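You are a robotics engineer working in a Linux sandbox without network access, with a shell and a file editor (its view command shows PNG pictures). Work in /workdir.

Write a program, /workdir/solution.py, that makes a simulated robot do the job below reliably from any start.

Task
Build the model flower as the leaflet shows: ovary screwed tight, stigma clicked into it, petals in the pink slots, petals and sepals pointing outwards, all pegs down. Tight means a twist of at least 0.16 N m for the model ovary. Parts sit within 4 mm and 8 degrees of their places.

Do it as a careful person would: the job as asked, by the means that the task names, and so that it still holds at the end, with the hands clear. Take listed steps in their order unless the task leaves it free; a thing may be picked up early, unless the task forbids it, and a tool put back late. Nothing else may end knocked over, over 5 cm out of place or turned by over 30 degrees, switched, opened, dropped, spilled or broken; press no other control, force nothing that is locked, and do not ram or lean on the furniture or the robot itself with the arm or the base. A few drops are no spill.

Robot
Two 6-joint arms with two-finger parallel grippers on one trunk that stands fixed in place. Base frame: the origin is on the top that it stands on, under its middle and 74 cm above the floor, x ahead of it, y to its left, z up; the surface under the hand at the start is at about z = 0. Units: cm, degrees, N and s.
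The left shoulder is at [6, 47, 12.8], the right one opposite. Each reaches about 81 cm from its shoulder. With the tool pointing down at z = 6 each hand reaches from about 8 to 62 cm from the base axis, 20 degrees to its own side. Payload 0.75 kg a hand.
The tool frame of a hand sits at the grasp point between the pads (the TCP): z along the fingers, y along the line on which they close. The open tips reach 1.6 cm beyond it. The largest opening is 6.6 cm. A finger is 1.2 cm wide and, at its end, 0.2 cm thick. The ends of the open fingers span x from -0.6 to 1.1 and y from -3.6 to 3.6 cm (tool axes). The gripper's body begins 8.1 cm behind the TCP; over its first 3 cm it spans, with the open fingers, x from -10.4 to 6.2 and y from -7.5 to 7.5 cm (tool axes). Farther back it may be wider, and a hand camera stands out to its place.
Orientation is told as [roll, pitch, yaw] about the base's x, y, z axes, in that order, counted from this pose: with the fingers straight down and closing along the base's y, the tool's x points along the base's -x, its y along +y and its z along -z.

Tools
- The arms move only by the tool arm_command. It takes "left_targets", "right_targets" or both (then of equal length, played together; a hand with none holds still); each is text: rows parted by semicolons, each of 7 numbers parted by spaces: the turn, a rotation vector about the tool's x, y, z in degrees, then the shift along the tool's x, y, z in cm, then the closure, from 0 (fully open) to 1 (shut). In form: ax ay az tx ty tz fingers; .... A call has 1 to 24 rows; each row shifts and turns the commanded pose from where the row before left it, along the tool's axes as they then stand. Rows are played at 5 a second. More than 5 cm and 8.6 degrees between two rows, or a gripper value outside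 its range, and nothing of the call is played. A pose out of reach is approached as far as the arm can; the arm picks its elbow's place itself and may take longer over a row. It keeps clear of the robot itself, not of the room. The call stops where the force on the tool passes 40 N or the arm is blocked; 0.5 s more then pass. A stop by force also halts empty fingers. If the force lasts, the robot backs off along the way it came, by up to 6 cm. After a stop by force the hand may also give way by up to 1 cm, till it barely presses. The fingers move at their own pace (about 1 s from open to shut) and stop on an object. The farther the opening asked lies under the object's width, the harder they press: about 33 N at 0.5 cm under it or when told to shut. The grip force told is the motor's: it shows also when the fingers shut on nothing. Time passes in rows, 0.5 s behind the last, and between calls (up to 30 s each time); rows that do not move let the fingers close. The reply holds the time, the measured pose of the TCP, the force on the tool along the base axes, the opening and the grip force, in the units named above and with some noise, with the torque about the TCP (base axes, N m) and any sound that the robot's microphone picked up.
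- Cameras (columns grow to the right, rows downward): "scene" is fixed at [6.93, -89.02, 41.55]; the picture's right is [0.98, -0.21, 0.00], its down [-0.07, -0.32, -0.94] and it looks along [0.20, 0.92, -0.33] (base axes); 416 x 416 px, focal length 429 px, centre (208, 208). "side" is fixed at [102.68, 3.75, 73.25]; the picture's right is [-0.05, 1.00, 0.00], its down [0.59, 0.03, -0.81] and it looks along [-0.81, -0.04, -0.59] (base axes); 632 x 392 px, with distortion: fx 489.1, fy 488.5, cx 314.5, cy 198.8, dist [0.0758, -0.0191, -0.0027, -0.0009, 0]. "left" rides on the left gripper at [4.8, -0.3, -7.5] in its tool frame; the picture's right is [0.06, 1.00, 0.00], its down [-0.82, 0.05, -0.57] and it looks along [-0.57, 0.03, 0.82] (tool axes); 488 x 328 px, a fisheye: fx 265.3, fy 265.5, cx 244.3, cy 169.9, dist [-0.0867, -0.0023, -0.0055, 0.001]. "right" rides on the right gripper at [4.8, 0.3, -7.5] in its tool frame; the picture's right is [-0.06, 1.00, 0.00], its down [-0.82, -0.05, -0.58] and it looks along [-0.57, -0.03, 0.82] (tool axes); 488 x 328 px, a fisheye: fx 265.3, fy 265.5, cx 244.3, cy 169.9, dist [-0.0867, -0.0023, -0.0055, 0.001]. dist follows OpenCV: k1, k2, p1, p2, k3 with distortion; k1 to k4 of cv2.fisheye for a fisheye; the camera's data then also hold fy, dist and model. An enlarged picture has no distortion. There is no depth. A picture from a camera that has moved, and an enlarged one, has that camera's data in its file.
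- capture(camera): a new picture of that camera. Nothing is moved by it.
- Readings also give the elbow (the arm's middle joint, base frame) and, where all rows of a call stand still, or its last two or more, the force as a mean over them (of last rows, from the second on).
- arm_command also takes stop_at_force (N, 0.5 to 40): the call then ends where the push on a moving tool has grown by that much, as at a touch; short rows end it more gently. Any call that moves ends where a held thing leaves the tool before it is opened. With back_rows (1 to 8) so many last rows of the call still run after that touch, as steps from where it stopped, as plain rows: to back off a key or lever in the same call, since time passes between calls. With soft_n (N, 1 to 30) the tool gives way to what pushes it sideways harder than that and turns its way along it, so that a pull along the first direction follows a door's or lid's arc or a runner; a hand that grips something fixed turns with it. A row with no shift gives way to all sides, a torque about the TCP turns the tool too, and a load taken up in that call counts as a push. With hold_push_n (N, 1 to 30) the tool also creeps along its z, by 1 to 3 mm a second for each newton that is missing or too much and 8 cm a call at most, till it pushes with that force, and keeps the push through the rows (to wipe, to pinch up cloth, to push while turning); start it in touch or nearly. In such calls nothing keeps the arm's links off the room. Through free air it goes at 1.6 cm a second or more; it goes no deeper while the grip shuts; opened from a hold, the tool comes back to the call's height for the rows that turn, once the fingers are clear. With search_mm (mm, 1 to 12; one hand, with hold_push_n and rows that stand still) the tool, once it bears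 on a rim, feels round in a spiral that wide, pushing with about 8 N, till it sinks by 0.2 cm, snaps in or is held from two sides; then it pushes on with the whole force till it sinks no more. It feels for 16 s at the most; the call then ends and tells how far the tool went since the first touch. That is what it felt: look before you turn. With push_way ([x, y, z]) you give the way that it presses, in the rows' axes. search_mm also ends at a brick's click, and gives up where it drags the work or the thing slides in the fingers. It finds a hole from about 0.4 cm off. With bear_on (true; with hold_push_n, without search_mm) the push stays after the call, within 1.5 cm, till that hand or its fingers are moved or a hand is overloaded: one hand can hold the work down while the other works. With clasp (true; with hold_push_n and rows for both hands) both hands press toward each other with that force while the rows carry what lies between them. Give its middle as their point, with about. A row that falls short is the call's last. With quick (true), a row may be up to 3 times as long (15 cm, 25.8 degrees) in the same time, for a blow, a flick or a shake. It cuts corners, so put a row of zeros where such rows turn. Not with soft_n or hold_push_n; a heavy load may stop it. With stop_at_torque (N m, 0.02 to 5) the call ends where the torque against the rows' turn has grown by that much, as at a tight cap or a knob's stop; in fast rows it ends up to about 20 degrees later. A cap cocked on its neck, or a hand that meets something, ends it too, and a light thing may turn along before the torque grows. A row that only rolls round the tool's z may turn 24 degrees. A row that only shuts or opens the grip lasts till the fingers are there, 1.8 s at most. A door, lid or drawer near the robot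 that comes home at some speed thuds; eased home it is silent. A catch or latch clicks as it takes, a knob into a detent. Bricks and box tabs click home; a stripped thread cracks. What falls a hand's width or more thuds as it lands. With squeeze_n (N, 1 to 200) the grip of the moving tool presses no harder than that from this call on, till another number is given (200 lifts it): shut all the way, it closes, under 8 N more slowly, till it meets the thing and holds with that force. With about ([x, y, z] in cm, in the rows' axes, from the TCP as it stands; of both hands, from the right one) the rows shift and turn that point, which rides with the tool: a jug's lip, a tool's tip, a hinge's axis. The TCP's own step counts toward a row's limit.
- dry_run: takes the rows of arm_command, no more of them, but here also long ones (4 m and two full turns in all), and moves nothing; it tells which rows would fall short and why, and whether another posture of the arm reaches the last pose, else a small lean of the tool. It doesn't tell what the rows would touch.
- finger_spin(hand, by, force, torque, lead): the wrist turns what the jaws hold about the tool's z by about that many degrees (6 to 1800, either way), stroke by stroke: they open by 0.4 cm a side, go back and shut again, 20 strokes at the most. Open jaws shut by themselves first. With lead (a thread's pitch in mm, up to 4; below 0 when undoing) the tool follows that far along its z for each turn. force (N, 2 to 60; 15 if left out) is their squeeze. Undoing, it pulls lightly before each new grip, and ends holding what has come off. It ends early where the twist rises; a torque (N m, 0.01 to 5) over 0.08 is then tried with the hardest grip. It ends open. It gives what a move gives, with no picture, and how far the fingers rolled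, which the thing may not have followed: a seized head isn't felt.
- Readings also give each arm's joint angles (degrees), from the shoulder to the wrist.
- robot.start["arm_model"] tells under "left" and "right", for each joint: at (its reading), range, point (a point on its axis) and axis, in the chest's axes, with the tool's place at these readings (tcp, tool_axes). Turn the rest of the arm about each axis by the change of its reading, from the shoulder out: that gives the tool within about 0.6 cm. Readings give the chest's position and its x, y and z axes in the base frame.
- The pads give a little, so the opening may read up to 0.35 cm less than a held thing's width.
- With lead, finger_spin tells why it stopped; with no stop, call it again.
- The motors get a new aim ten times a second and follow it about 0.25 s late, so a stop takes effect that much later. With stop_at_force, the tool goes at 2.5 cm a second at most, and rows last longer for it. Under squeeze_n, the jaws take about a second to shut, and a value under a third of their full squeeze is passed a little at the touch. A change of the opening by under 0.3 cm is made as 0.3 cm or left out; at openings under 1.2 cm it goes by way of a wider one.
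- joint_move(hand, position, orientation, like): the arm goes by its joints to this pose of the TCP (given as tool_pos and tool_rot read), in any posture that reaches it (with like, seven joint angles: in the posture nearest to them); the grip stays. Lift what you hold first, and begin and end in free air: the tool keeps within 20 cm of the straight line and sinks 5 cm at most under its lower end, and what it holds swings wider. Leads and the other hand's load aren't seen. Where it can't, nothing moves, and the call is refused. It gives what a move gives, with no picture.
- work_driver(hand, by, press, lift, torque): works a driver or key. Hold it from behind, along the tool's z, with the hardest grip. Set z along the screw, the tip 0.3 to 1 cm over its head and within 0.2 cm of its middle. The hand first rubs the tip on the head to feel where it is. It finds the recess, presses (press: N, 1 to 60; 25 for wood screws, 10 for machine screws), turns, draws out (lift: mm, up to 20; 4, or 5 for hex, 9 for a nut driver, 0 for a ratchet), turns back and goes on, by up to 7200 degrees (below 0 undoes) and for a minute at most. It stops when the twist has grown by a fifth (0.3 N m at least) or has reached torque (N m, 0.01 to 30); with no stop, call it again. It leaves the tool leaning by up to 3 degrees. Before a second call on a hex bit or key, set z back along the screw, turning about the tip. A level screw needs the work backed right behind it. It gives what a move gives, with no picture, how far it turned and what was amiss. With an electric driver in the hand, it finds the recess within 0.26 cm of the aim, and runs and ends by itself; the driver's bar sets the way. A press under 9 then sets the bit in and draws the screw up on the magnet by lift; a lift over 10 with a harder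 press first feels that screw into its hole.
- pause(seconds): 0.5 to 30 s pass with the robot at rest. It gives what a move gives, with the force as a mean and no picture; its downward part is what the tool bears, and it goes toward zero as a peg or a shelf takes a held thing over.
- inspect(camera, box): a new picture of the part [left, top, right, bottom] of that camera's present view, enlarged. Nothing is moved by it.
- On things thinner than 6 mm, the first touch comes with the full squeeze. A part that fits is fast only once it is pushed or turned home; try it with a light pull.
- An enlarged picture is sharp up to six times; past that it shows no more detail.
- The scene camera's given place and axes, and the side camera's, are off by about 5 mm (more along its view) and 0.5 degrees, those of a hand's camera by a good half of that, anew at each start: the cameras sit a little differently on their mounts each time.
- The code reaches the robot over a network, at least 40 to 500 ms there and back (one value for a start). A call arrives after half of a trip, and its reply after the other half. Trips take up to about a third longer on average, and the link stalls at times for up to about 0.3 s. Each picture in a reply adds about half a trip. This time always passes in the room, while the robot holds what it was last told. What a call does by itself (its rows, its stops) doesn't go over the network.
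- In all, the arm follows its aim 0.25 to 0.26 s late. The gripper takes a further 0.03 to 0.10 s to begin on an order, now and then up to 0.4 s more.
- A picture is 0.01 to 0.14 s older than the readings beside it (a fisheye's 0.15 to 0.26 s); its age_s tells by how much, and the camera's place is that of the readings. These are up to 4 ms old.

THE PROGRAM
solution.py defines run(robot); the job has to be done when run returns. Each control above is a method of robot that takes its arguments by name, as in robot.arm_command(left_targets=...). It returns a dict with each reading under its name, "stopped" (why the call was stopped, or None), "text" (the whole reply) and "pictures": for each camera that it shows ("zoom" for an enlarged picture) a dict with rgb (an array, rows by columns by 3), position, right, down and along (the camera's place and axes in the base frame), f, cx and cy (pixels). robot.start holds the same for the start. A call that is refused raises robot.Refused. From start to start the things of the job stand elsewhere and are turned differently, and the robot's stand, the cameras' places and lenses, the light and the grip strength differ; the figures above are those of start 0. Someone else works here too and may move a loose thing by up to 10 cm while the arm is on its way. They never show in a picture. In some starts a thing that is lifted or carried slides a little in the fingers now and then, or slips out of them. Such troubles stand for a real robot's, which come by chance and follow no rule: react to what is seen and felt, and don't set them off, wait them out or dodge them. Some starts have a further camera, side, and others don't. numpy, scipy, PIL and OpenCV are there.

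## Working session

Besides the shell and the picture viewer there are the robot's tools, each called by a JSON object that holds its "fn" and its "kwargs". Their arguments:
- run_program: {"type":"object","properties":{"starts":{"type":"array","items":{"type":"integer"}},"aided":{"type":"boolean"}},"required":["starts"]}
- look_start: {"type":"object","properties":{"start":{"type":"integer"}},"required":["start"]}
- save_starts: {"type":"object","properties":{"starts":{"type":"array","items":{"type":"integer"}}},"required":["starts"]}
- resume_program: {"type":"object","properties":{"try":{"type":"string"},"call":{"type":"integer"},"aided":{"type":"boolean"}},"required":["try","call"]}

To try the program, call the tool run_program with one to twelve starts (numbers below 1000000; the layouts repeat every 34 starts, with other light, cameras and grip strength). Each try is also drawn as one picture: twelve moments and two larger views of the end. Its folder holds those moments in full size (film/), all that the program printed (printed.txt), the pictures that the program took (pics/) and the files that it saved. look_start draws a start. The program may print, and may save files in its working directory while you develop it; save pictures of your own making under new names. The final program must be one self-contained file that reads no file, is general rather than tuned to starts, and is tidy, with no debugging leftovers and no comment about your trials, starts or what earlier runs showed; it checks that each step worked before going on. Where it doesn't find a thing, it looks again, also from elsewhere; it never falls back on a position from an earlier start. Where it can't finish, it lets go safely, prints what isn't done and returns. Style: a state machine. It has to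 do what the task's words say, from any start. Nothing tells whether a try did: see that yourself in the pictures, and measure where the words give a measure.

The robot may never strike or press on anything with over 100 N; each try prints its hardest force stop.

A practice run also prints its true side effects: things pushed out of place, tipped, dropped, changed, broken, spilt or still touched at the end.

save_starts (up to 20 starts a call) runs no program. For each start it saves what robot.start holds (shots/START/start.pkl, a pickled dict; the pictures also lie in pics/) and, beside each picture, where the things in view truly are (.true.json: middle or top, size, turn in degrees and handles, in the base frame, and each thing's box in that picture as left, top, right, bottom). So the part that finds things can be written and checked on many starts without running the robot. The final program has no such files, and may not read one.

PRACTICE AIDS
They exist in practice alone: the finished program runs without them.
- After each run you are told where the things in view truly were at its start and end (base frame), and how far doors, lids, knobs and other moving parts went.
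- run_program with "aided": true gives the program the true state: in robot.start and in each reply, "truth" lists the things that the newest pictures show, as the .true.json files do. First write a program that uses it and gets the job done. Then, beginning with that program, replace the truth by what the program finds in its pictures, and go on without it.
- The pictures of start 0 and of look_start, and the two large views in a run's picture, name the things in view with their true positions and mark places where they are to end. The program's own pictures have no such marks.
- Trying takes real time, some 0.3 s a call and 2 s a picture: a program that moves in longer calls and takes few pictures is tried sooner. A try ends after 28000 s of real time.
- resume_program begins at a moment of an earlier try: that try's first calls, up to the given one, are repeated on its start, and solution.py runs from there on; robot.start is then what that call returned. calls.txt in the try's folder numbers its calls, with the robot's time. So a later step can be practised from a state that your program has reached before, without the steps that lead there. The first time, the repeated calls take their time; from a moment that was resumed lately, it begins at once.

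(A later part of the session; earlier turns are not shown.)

View /workdir/view/end056.png

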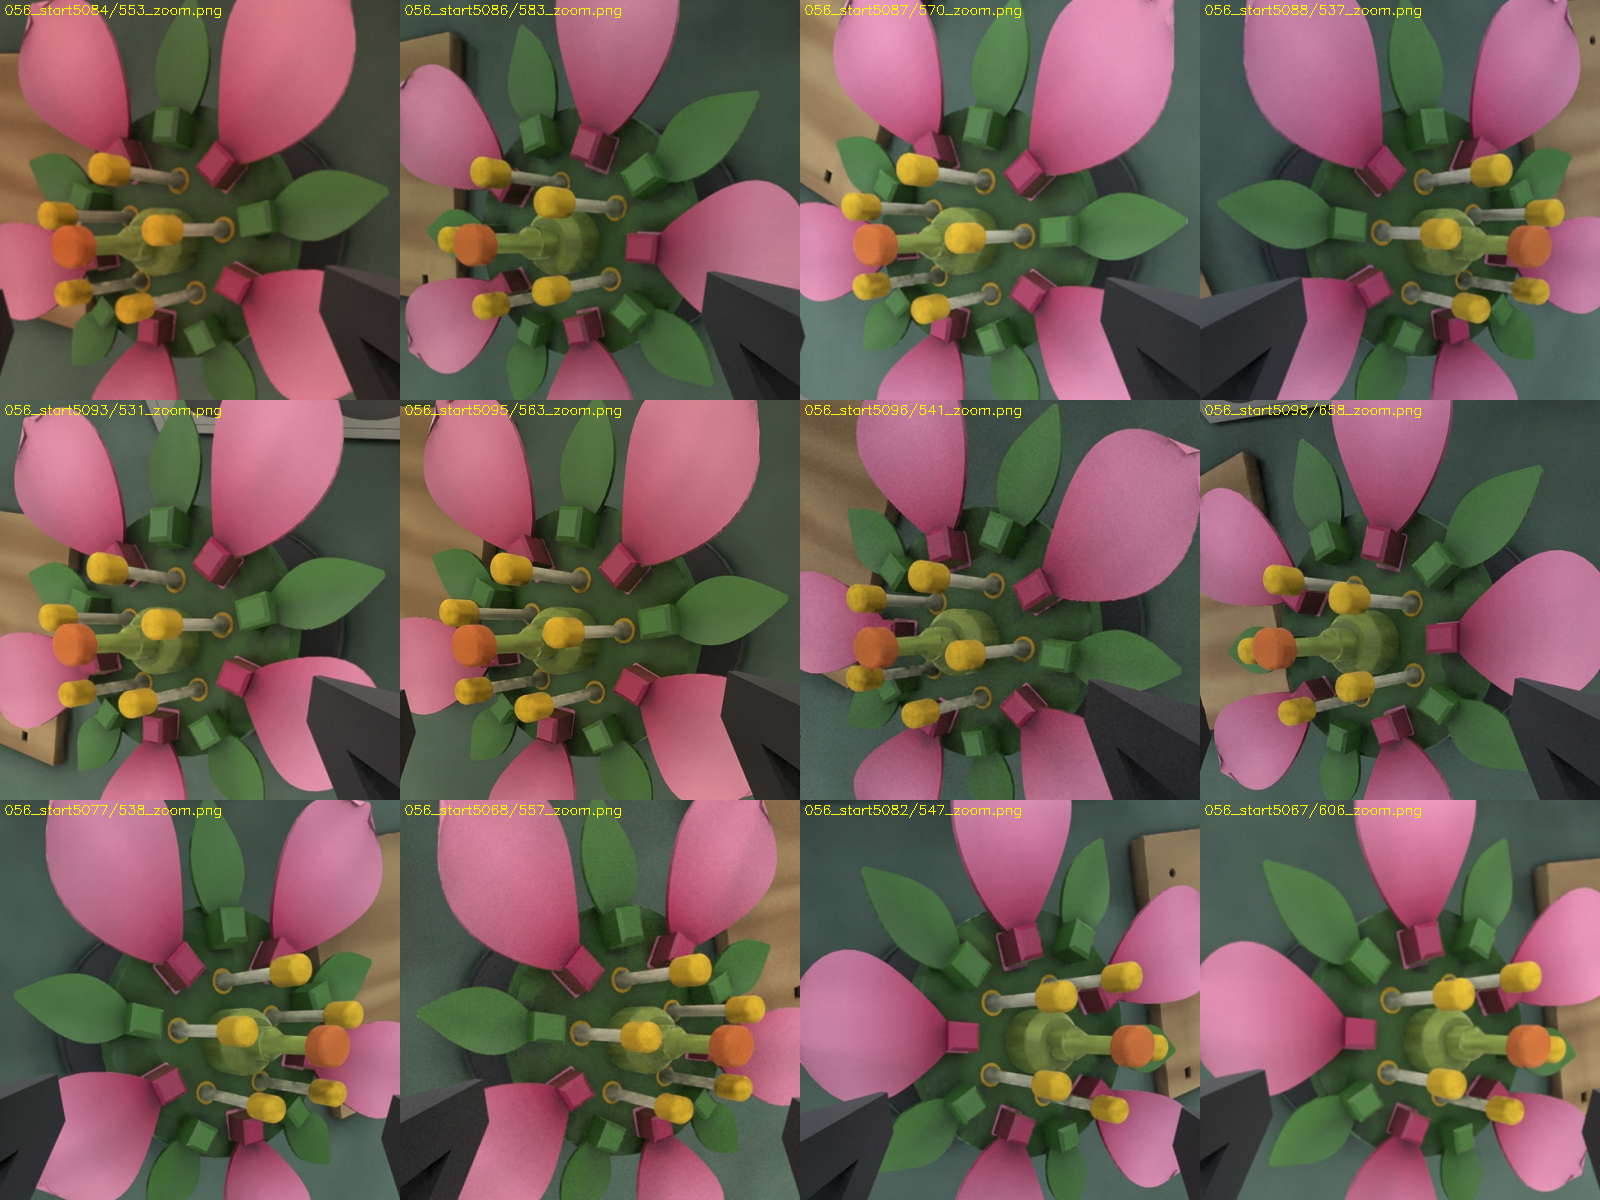

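```bash
cd /workdir; cat src/d_vision.py; grep -n "print(" solution.py; grep -n -i "start\b.*[0-9]\{2,\}\|trial\|earlier run\|TODO" solution.py
```

```text
# ---------------------------------------------------------------- pictures

def step(x, width):
    return 0.5 + 0.5 * np.tanh(x / width)


# The usual colour of each surface, with the camera's exposure and colour cast taken out.
PALETTE = {"mat": (79, 97, 89), "green": (80, 118, 73), "leaf": (72, 107, 63), "lime": (120, 135, 73),
           "pink": (195, 122, 152), "orange": (185, 103, 57), "yellow": (182, 150, 52), "cream": (132, 125, 106),
           "wood": (130, 106, 79), "paper": (120, 120, 117)}
FINGER_COLOUR = (37, 38.5, 40)
# How well a colour suits each tint, from the logs of its red (u) and blue (v) over its green (light).
TINTS = {
    "green": lambda u, v, light: step(-0.48 - 0.6 * u - v, 0.06) * step(-0.17 + 0.2 * v - u, 0.03),
    "leaf": lambda u, v, light: step(-0.48 - 0.6 * u - v, 0.06) * step(-0.02 + 0.1 * v - u, 0.04),
    "lime": lambda u, v, light: step(-0.36 - v, 0.06) * step(u + 0.18 - 0.2 * v, 0.03) * step(0.02 - u, 0.04),
    "pink": lambda u, v, light: step(u - 0.17, 0.05) * step(v + 0.12 - 0.15 * u, 0.04),
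    "orange": lambda u, v, light: step(u - 0.45, 0.05) * step(-0.38 - v, 0.06),
    "yellow": lambda u, v, light: step(-0.68 - v, 0.08) * step(u + 0.02, 0.04) * step(0.48 - u, 0.05),
    "cream": lambda u, v, light: step(u + 0.08, 0.03) * step(0.14 - u, 0.03) * step(v + 0.28, 0.05),
    "wood": lambda u, v, light: step(u - 0.08, 0.04) * step(0.48 - u, 0.05) * step(-0.15 - v, 0.04)
    * step(v + 0.65, 0.06),
    "paper": lambda u, v, light: step(u + 0.11, 0.02) * step(0.1 - u, 0.03) * step(v + 0.14, 0.03)
    * step(light - 62, 6),
}


def chroma(rgb):
    logs = np.log(rgb + 6)
    return logs[..., 0] - logs[..., 1], logs[..., 2] - logs[..., 1]


def median_colour(colours):
    light = colours.mean(1, keepdims=True)
    return np.median(colours / light, axis=0) * np.median(light)


def burnt_tints(colours, ceiling):
    """How well colours that have some of their channels at the camera's ceiling suit each tint."""
    logs, sound, misfits = np.log(np.clip(colours, 10, ceiling)), colours < ceiling, {}
    for name, usual in PALETTE.items():
        shade = (((logs - np.log(usual)) * sound).sum(1) + 1e-3) / (sound.sum(1) + 1e-3)
        expected = np.minimum(np.log(usual) + np.minimum(shade, 0.38)[:, None], np.log(ceiling))
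        misfits[name] = ((expected - logs) ** 2).sum(1)
    least = np.min([*misfits.values()], axis=0)
    return {name: np.exp((least - misfit) / 0.007) for name, misfit in misfits.items()}


def lens_matrix(picture):
    return np.array([[picture["f"], 0, picture["cx"] - 0.5], [0, picture["fy"], picture["cy"] - 0.5], [0, 0, 1]])


def straightened(picture, f=340, width=900, height=560):
    """A fisheye picture as a pinhole camera would have taken it."""
    pinhole = dict(f=f, fy=f, cx=width / 2, cy=height / 2)
    maps = cv2.fisheye.initUndistortRectifyMap(lens_matrix(picture), np.array(picture["dist"]), np.eye(3),
                                               lens_matrix(pinhole), (width, height), cv2.CV_32FC1)
    return dict(pinhole, rgb=cv2.remap(picture["rgb"], *maps, cv2.INTER_CUBIC))


def sample(image, px):
    return cv2.remap(image, np.ascontiguousarray(px, np.float32), None, cv2.INTER_LINEAR)


class View:
    """A pinhole picture, the place of its camera, that camera's gain for each colour, and the fingers in its way."""

    def __init__(self, picture, place, gains, blockers=()):
        self.f, self.middle = picture["f"], np.array([picture["cx"], picture["cy"]]) - 0.5
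        self.place, self.blockers = place, list(blockers)
        self.image = cv2.GaussianBlur((picture["rgb"] / gains).astype(np.float32), (0, 0), 0.9)
        self.size = np.array(self.image.shape[1::-1])
        self.burnt = (self.image >= 249 / gains).any(2)
        self.masks, self.burnt_masks = {}, burnt_tints(self.image[self.burnt], 249 / gains)

    def tint(self, name):
        if name not in self.masks:
            self.masks[name] = TINTS[name](*chroma(self.image), self.image[..., 1]).astype(np.float32)
            self.masks[name][self.burnt] = self.burnt_masks[name]
        return self.masks[name]

    def evidence(self, name):
        """From -1 to 1 for each pixel; less for a burnt-out one that may as well be of the mat or a board."""
        values = 2 * self.tint(name) - 1
        rivals = np.max([self.burnt_masks[other] for other in ("mat", "wood") if other != name], axis=0)
        values[self.burnt] = np.maximum(-1, values[self.burnt] - 0.7 * rivals)
        return values * (~self.silhouette(self.blockers, 4) & (self.image.sum(2) > 10))

    def cover(self, shape, T):
        """How much of a shape's tints the picture shows where that shape would be."""
        return np.max([self.evidence(name) for name in set(shape.tints)], axis=0)[self.silhouette([(shape, T)])].sum()

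    def gains(self):
        """How much brighter than usual each colour is: roughly by the fingers, then by the mat."""
        fingers = self.image[self.silhouette(self.blockers) & (self.image.sum(2) > 15)]
        rough = median_colour(fingers / FINGER_COLOUR)
        px = self.project(grid(np.arange(4, 46, 0.7), np.arange(-52, 52, 0.7), [0]).reshape(-1, 3))
        cols, rows = px[self.inside(px)].astype(int).T
        colours = self.image[rows, cols][~(self.silhouette(self.blockers, 10) | self.burnt)[rows, cols]]
        casts = np.column_stack(chroma(colours / rough)) - chroma(np.array(PALETTE["mat"]))
        mat = colours[np.linalg.norm(casts, axis=1) < 0.1]
        return median_colour(mat / PALETTE["mat"]) if len(mat) > 100 else rough

    def pixels(self, local):
        return self.middle + self.f * local[..., :2] / np.maximum(local[..., 2:], 0.3)

    def project(self, pts):
        return self.pixels(apply(inv(self.place), pts))

    def scale(self, point):
        """Pixels to a centimetre at this point."""
        return self.f / max(3.0, apply(inv(self.place), point)[2])

    def inside(self, px, margin=2):
        return ((px >= margin) & (px < self.size - 1 - margin)).all(-1)

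    def triangles(self, things):
        """Pixels and depths of the corners of the faces that the posed shapes turn to the camera."""
        found = [np.zeros((0, 3, 3))]
        for shape, T in things:
            local = inv(self.place) @ T
            corners = apply(local, shape.vertices)[shape.faces[shape.facing(inv(local)[:3, 3])]]
            found.append(corners[corners[..., 2].min(1) > 0.3])
        corners = np.vstack(found)
        return self.pixels(corners), corners[..., 2]

    def silhouette(self, things, grow=0):
        mask = np.zeros(self.image.shape[:2], np.uint8)
        for corners in np.round(self.triangles(things)[0] * 8).astype(np.int32):
            cv2.fillConvexPoly(mask, corners, 1, shift=3)
        return cv2.dilate(mask, np.ones((2 * grow + 1, 2 * grow + 1), np.uint8)) > 0


def nearest_face(px, corners, depths):
    """Depth of the nearest of the triangles at each pixel, or a large number."""
    close = ((corners.max(1) > px.min(0, initial=1e9)) & (corners.min(1) < px.max(0, initial=-1e9))).all(1)
    a, b, c = corners[close].transpose(1, 0, 2)
    depths = depths[close]
    area = (b - a)[:, 0] * (c - a)[:, 1] - (b - a)[:, 1] * (c - a)[:, 0]
    area = np.where(np.abs(area) < 1e-6, 1e-6, area)
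    dx, dy = px[:, :1] - a[:, 0], px[:, 1:] - a[:, 1]
    s = (dx * (c - a)[:, 1] - dy * (c - a)[:, 0]) / area
    t = (dy * (b - a)[:, 0] - dx * (b - a)[:, 1]) / area
    near = (1 - s - t) / depths[:, 0] + s / depths[:, 1] + t / depths[:, 2]
    return 1 / np.where((s >= 0) & (t >= 0) & (s + t <= 1), near, 1e-3).max(1, initial=1e-3)


class Outline:
    """Points on the visible edges of a shape, with their outward directions in the picture."""

    def __init__(self, view, shape, T, hiding, count=160, creases=False):
        local = inv(view.place) @ T
        px = view.pixels(apply(local, shape.vertices))
        front = shape.facing(inv(local)[:3, 3])[shape.edge_faces]
        rim = front[:, 0] != front[:, 1]
        chosen = np.flatnonzero(rim | (creases & shape.crease & front.all(1)))
        if not len(chosen):
            chosen = np.arange(len(shape.edges))
        a, b = shape.edges[chosen].T
        lengths = np.minimum(np.linalg.norm(px[b] - px[a], axis=1), 600) + 1e-6
        ends = np.cumsum(lengths)
        at = (np.arange(count) + 0.5) * ends[-1] / count
        k = np.searchsorted(ends, at)
        part, edge, a, b = 1 - (ends[k] - at) / lengths[k], chosen[k], a[k], b[k]
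        points = shape.vertices[a] + part[:, None] * (shape.vertices[b] - shape.vertices[a])
        seen = apply(local, points)
        spots = view.pixels(seen)
        normals = unit(px[b] - px[a])[:, ::-1] * [1, -1]
        apex = px[shape.edge_apex[edge, np.where(front[edge, 0], 0, 1)]]
        normals *= np.where(((apex - px[a]) * normals).sum(1) > 0, -1, 1)[:, None]
        behind = nearest_face(spots + normals * np.where(rim[edge], 1.5, 0)[:, None], *view.triangles([(shape, T)]))
        outer = behind > 500
        keep = outer | (behind > seen[:, 2] + np.where(rim[edge], 0.25, -0.03))
        self.whole = outer.sum()
        keep &= view.inside(spots, 4) & (seen[:, 2] > 2)
        margin = normals * (1.5 + 0.06 * view.f / np.maximum(seen[:, 2:], 2))
        for side in (margin, -margin):
            keep[keep] = nearest_face((spots + side)[keep], *hiding) > seen[keep, 2] - 0.3
        self.points, self.spots, self.normals, self.outer = points[keep], spots[keep], normals[keep], outer[keep]
        self.tints = np.array(shape.tints)[shape.edge_loft[edge[keep]]]


def find_edges(view, spots, normals, tints, reach, outer, lenience=0.0):
    """Offset along each normal to the likeliest border of the tint, and how clear that border is (0 to 1)."""
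    half = int(reach) + 4
    along = np.arange(-half, half + 1)
    lines = spots[:, None] + along[None, :, None] * normals[:, None]
    colours = sample(view.image, lines)
    own = np.zeros(lines.shape[:2], np.float32)
    for name in set(tints):
        own[tints == name] = sample(view.tint(name), lines[tints == name])
    slope = np.linalg.norm(colours[:, 2:] - colours[:, :-2], axis=2)
    contrast = slope / (colours[:, 1:-1].mean(2) + 25)
    here, before, after = slope[:, 3:-3], slope[:, 2:-4], slope[:, 4:-2]
    inner, outside = np.maximum(own[:, 1:-7], own[:, 2:-6]), np.minimum(own[:, 7:-1], own[:, 6:-2])
    apart = np.where(outer[:, None], 1 - 0.6 * outside, 0.6)
    clear = np.tanh(np.maximum(contrast[:, 3:-3] - 0.025, 0) / 0.13) * np.maximum(inner, lenience) * apart
    clear *= (here >= before) & (here > after)
    best = (clear * np.exp(-0.5 * (along[4:-4] / max(reach * 0.75, 1.5)) ** 2)).argmax(1)
    rows = np.arange(len(spots))
    bend = np.minimum(before - 2 * here + after, -1e-3)[rows, best]
    return along[4:-4][best] + np.clip(0.5 * (before - after)[rows, best] / bend, -0.5, 0.5), clear[rows, best]


def edge_jacobian(view, T, points, normals):
    """Change of each point's pixel along its normal with a small twist of the thing, in the thing's axes."""
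    local = inv(view.place) @ T
    seen = apply(local, points)
    grad = np.column_stack([normals, -(normals * seen[:, :2]).sum(1) / seen[:, 2]]) * (view.f / seen[:, 2:])
    grad = grad @ local[:3, :3]
    return np.hstack([grad, np.cross(points, grad) * math.pi / 180])


class Fit:
    """The pose of a rigid group of shapes that best suits the edges in some views.

    reach: how far off the guess may be, in cm. doubt: the guess's spread along and about the axes of the pivot.
    others: posed shapes that may hide this one. riders: the like, but carried by it and posed in its axes.
    play: how far the views may disagree with each other, in cm.
    lenience: how much an edge counts where sheen or shade hides the tint.
    The result has the share of the outline that is visible (seen) and the share of that on edges (quality).
    Its merit also counts the edges within the outline, which tell a part from its mirror image.
    """

    def __init__(self, shapes, guess, views, reach, doubt=(1, 1, 1, 20, 20, 20), others=(), riders=(), play=0.0,
                 pivot=np.eye(4), lenience=0.0):
        self.shapes, self.views, self.pose, self.riders, self.pivot = shapes, views, guess, riders, pivot
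        self.lenience = lenience
        self.hiding = [view.triangles([*others, *view.blockers]) for view in views]
        self.slips = np.zeros((len(views), 2))
        prior = np.diag(1 / np.concatenate([doubt, np.full(self.slips.size, play + 1e-4)]) ** 2)
        for stage in (reach, *np.geomspace(reach, 0.04, 8)):
            H, g = self.measure(stage)
            state = np.concatenate([untwist(inv(guess @ pivot) @ self.pose @ pivot), self.slips.ravel()])
            change = np.linalg.solve(H + prior, g - prior @ state)
            self.pose = self.pose @ pivot @ twist(change[:6]) @ inv(pivot)
            self.slips += change[6:].reshape(-1, 2)
        self.measure(0.04)

    def measure(self, reach):
        """Normal equations from the edges within reach of the outline."""
        size = 6 + self.slips.size
        H, g, hits, visible, whole = np.zeros((size, size)), np.zeros(size), np.zeros(2), np.zeros(2), 0
        self.tally = collections.defaultdict(list)
        riders = [(shape, self.pose @ T) for shape, T in self.riders]
        hiding = [[np.vstack(pair) for pair in zip(fixed, view.triangles(riders))]
                  for fixed, view in zip(self.hiding, self.views)]
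        for (i, view), shape in itertools.product(enumerate(self.views), self.shapes):
            scale = view.scale(apply(self.pose, shape.centre))
            pixels = max(2.0, reach * scale)
            outline = Outline(view, shape, self.pose, hiding[i], creases=reach < 0.15)
            whole += outline.whole
            if len(outline.spots) < 4:
                continue
            spots = outline.spots + self.slips[i] * scale
            offsets, clear = find_edges(view, spots, outline.normals, outline.tints, pixels, outline.outer,
                                        self.lenience)
            J = np.zeros((len(spots), size))
            J[:, :6] = edge_jacobian(view, self.pose @ self.pivot, apply(inv(self.pivot), outline.points),
                                     outline.normals)
            J[:, 6 + 2 * i:8 + 2 * i] = outline.normals * scale
            weights = 0.4 * clear / (max(0.7, pixels / 3) ** 2 + offsets ** 2)
            H += J.T @ (J * weights[:, None])
            g += J.T @ (weights * offsets)
            on_edge = (clear > 0.08) & (np.abs(offsets) < 1 + 0.02 * scale)
            hits += np.bincount(outline.outer, on_edge, 2)
            visible += np.bincount(outline.outer, minlength=2)
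            for tint, hit in zip(outline.tints[outline.outer], on_edge[outline.outer]):
                self.tally[tint].append(hit)
        detail, self.quality = hits / np.maximum(visible, 20)
        self.merit, self.seen = self.quality + 0.4 * detail, visible[1] / max(whole, 1)
        return H, g

    def trust(self, *tints):
        """The quality of the whole or of the pieces with these tints, whichever is less."""
        hits = [hit for tint in tints for hit in self.tally[tint]]
        return min(self.quality, sum(hits) / max(len(hits), 20))


class Looks:
    """What a kind of thing looks like, and the ways in which it usually lies.

    tints: the first is the one to look for. ups: directions of the thing that may point up.
    grain: the step of the search in cm. level: the thing stands level at a known height, and may carry riders.
    """

    def __init__(self, shapes, tints, ups, yaws, grain, level=False, riders=()):
        self.shapes, self.grain, self.level, self.riders, self.patches = shapes, grain, level, riders, {}
        pieces = [*((shape, np.eye(4)) for shape in shapes), *riders]
        for tint in tints:
            points, normals = [], []
            for shape, T in pieces:
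                if tint in shape.tints:
                    spots, faces = shape.surface(150 // len(tints) * (3 if level and shape in shapes else 1), tint)
                    kept = shape.normals[faces, 2] > (0.8 if level else -2)
                    points.append(apply(T, spots[kept]))
                    normals.append(shape.normals[faces[kept]] @ T[:3, :3].T)
            self.patches[tint] = np.vstack(points), np.vstack(normals)
        points = self.patches[tints[0]][0]
        self.anchor = points.mean(0)
        self.size = np.linalg.norm(points - self.anchor, axis=1).mean()
        self.usual = self.turns(ups, yaws)

    @staticmethod
    def turns(ups, yaws):
        return np.array([rot_z(yaw) @ frame(up, EX + 0.01 * EY)[:3, :3].T for up in ups for yaw in yaws])


class Search:
    """Finds things of one kind that the views show and that are not among the known posed shapes.

    oddness: gives for a pose how much less its fit is to be trusted.
    """

    def __init__(self, looks, views, known, oddness=lambda T: 0):
        self.looks, self.views, self.known, self.oddness = looks, views, list(known), oddness
        self.evidence = [{tint: view.evidence(tint) for tint in looks.patches} for view in views]
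        backdrops = (BOARD,) if "leaf" in looks.patches else (BOARD, DISC, FOOT)
        self.explain([(shape, T) for shape, T in known if shape not in backdrops])

    def explain(self, things):
        for view, maps in zip(self.views, self.evidence):
            covered = view.silhouette(things, 2)
            for values in maps.values():
                values[covered] = 0

    def finds(self, space, turns, tries=12):
        """Yields a fit for each find; space is a grid of the points where the thing may be."""
        space = space.reshape(len(space), -1, 3)
        spots = [view.project(space) for view in self.views]
        untried = np.ones(space.shape[:2], np.float32)
        for _ in range(tries):
            votes = 0
            for view, maps, px in zip(self.views, self.evidence, spots):
                blur = min(0.3 * self.looks.size, 0.6) * view.scale(space.mean((0, 1)))
                vote = sample(cv2.GaussianBlur(next(iter(maps.values())), (0, 0), blur), px)
                votes = votes + np.minimum(vote, 1.5 * vote)
            votes *= untried
            if votes.max() < min(1.0, 0.3 * len(self.views)):
                return
            likely = space[votes > 0.35 * votes.max()]
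            seed = peak = space[np.unravel_index(votes.argmax(), votes.shape)]
            for _ in range(6):
                seed = likely[np.linalg.norm(likely - seed, axis=1) < 1.5 * self.looks.size].mean(0)
            fit = self.fit_at(seed, turns)
            untried[np.linalg.norm(space - peak, axis=2) < 0.7 * self.looks.size] = 0
            if fit.quality > (0.62 if self.looks.level else 0.55):
                things = [(shape, fit.pose) for shape in self.looks.shapes]
                self.known += things
                self.explain(things)
                yield fit

    def sweep(self, places, turns):
        """The fit at that one of many places where the whole thing would cover most of each of its tints."""
        scores = np.zeros((len(turns), len(places)))
        for view, maps in zip(self.views, self.evidence):
            for tint, (points, _) in self.looks.patches.items():
                values = cv2.GaussianBlur(np.maximum(maps[tint], 0), (0, 0), 0.3 * view.scale(places.mean(0)))
                for k, R in enumerate(turns):
                    spots = view.project(places[:, None] + (points - self.looks.anchor) @ R.T)
                    scores[k] += np.log(sample(values, spots).mean(1) + 0.1)
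        return self.fit_at(places[scores.max(0).argmax()], turns)

    def guesses(self, seed, turns):
        """Poses near the seed that cover most of the thing's tints, the best first."""
        looks = self.looks
        steps = np.arange(-4, 5) * looks.grain
        offsets = grid(steps, steps, [0] if looks.level else steps).reshape(-1, 3)
        places = seed + offsets[np.linalg.norm(offsets, axis=1) < 4.3 * looks.grain]
        scores = np.zeros((len(turns), len(places)))
        for view, maps in zip(self.views, self.evidence):
            centres = view.project(places).astype(np.float32)[:, None]
            toward = unit(view.place[:3, 3] - seed)
            for tint, (points, normals) in looks.patches.items():
                values = cv2.GaussianBlur(maps[tint], (0, 0), 0.3 * looks.grain * view.scale(seed))
                for k, R in enumerate(turns):
                    areas = normals @ (toward @ R)
                    spots = view.project(seed + (points - looks.anchor)[areas > 0] @ R.T) - view.project(seed)
                    scores[k] += sample(values, centres + spots.astype(np.float32)) @ areas[areas > 0]
        return [pose(turns[k], places[scores[k].argmax()] - turns[k] @ looks.anchor)
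                for k in np.argsort(-scores.max(1))]

    def fit_at(self, seed, turns, count=8):
        views = [view for view in self.views if view.inside(view.project(seed), 8)]
        doubt = (2, 2, 1, 4, 4, 10) if self.looks.level else (1, 1, 1, 20, 20, 20)
        fits, starts = [], []
        for guess in self.guesses(seed, turns):
            if all(gap(guess, other)[1] > 22 for other in starts):
                starts.append(guess)
                fits.append(Fit(self.looks.shapes, guess, views, 1.5 * self.looks.grain, doubt, self.known,
                                self.looks.riders, 0.25 if len(views) > 1 else 0))
                if len(fits) == count or self.looks.level and fits[-1].quality > 0.9:
                    break
        return max(fits, key=lambda fit: fit.merit - self.oddness(fit.pose))


def find_leaflet(views):
    """Pose of the middle of the leaflet's foot, where mat and paper meet; None if it is not seen."""
    corner, cell = np.array([30, -50, 0]), 0.25
    ground = corner + cell * grid(np.arange(180), np.arange(400), [0])[:, :, 0]
    paper = sum(sample(view.evidence("paper") * ~view.silhouette(view.blockers, 8), view.project(ground))
                for view in views)
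    places = grid(np.arange(42, 62, 0.5), np.arange(-18, 19, 1.5), [0]).reshape(-1, 3)
    probes = grid([0.6, -0.6], np.arange(-20, 21, 2), [0]).reshape(2, -1, 3)
    options = []
    for yaw in range(-20, 21, 2):
        beyond, before = (sample(np.clip(paper, -1, 1), ((places[:, None] + row - corner) / cell)[..., 1::-1])
                          for row in probes @ rot_z(yaw).T)
        scores = (beyond - before).mean(1)
        options.append((scores.max(), pose(rot_z(yaw), places[scores.argmax()])))
    score, foot = max(options, key=lambda option: option[0])
    return Fit([LEAFLET], foot, views, 2.5, (1, 2, 0.05, 0.1, 0.1, 3), play=0.25).pose if score > 0.8 else None
1641:            print("interrupted:", repr(trouble))
1953:        print("lost a", self.plan.part.kind.name)
2224:                print("interrupted:", repr(trouble))
2228:        print("not done: " + ", ".join(undone) if undone else "the flower is built")
```

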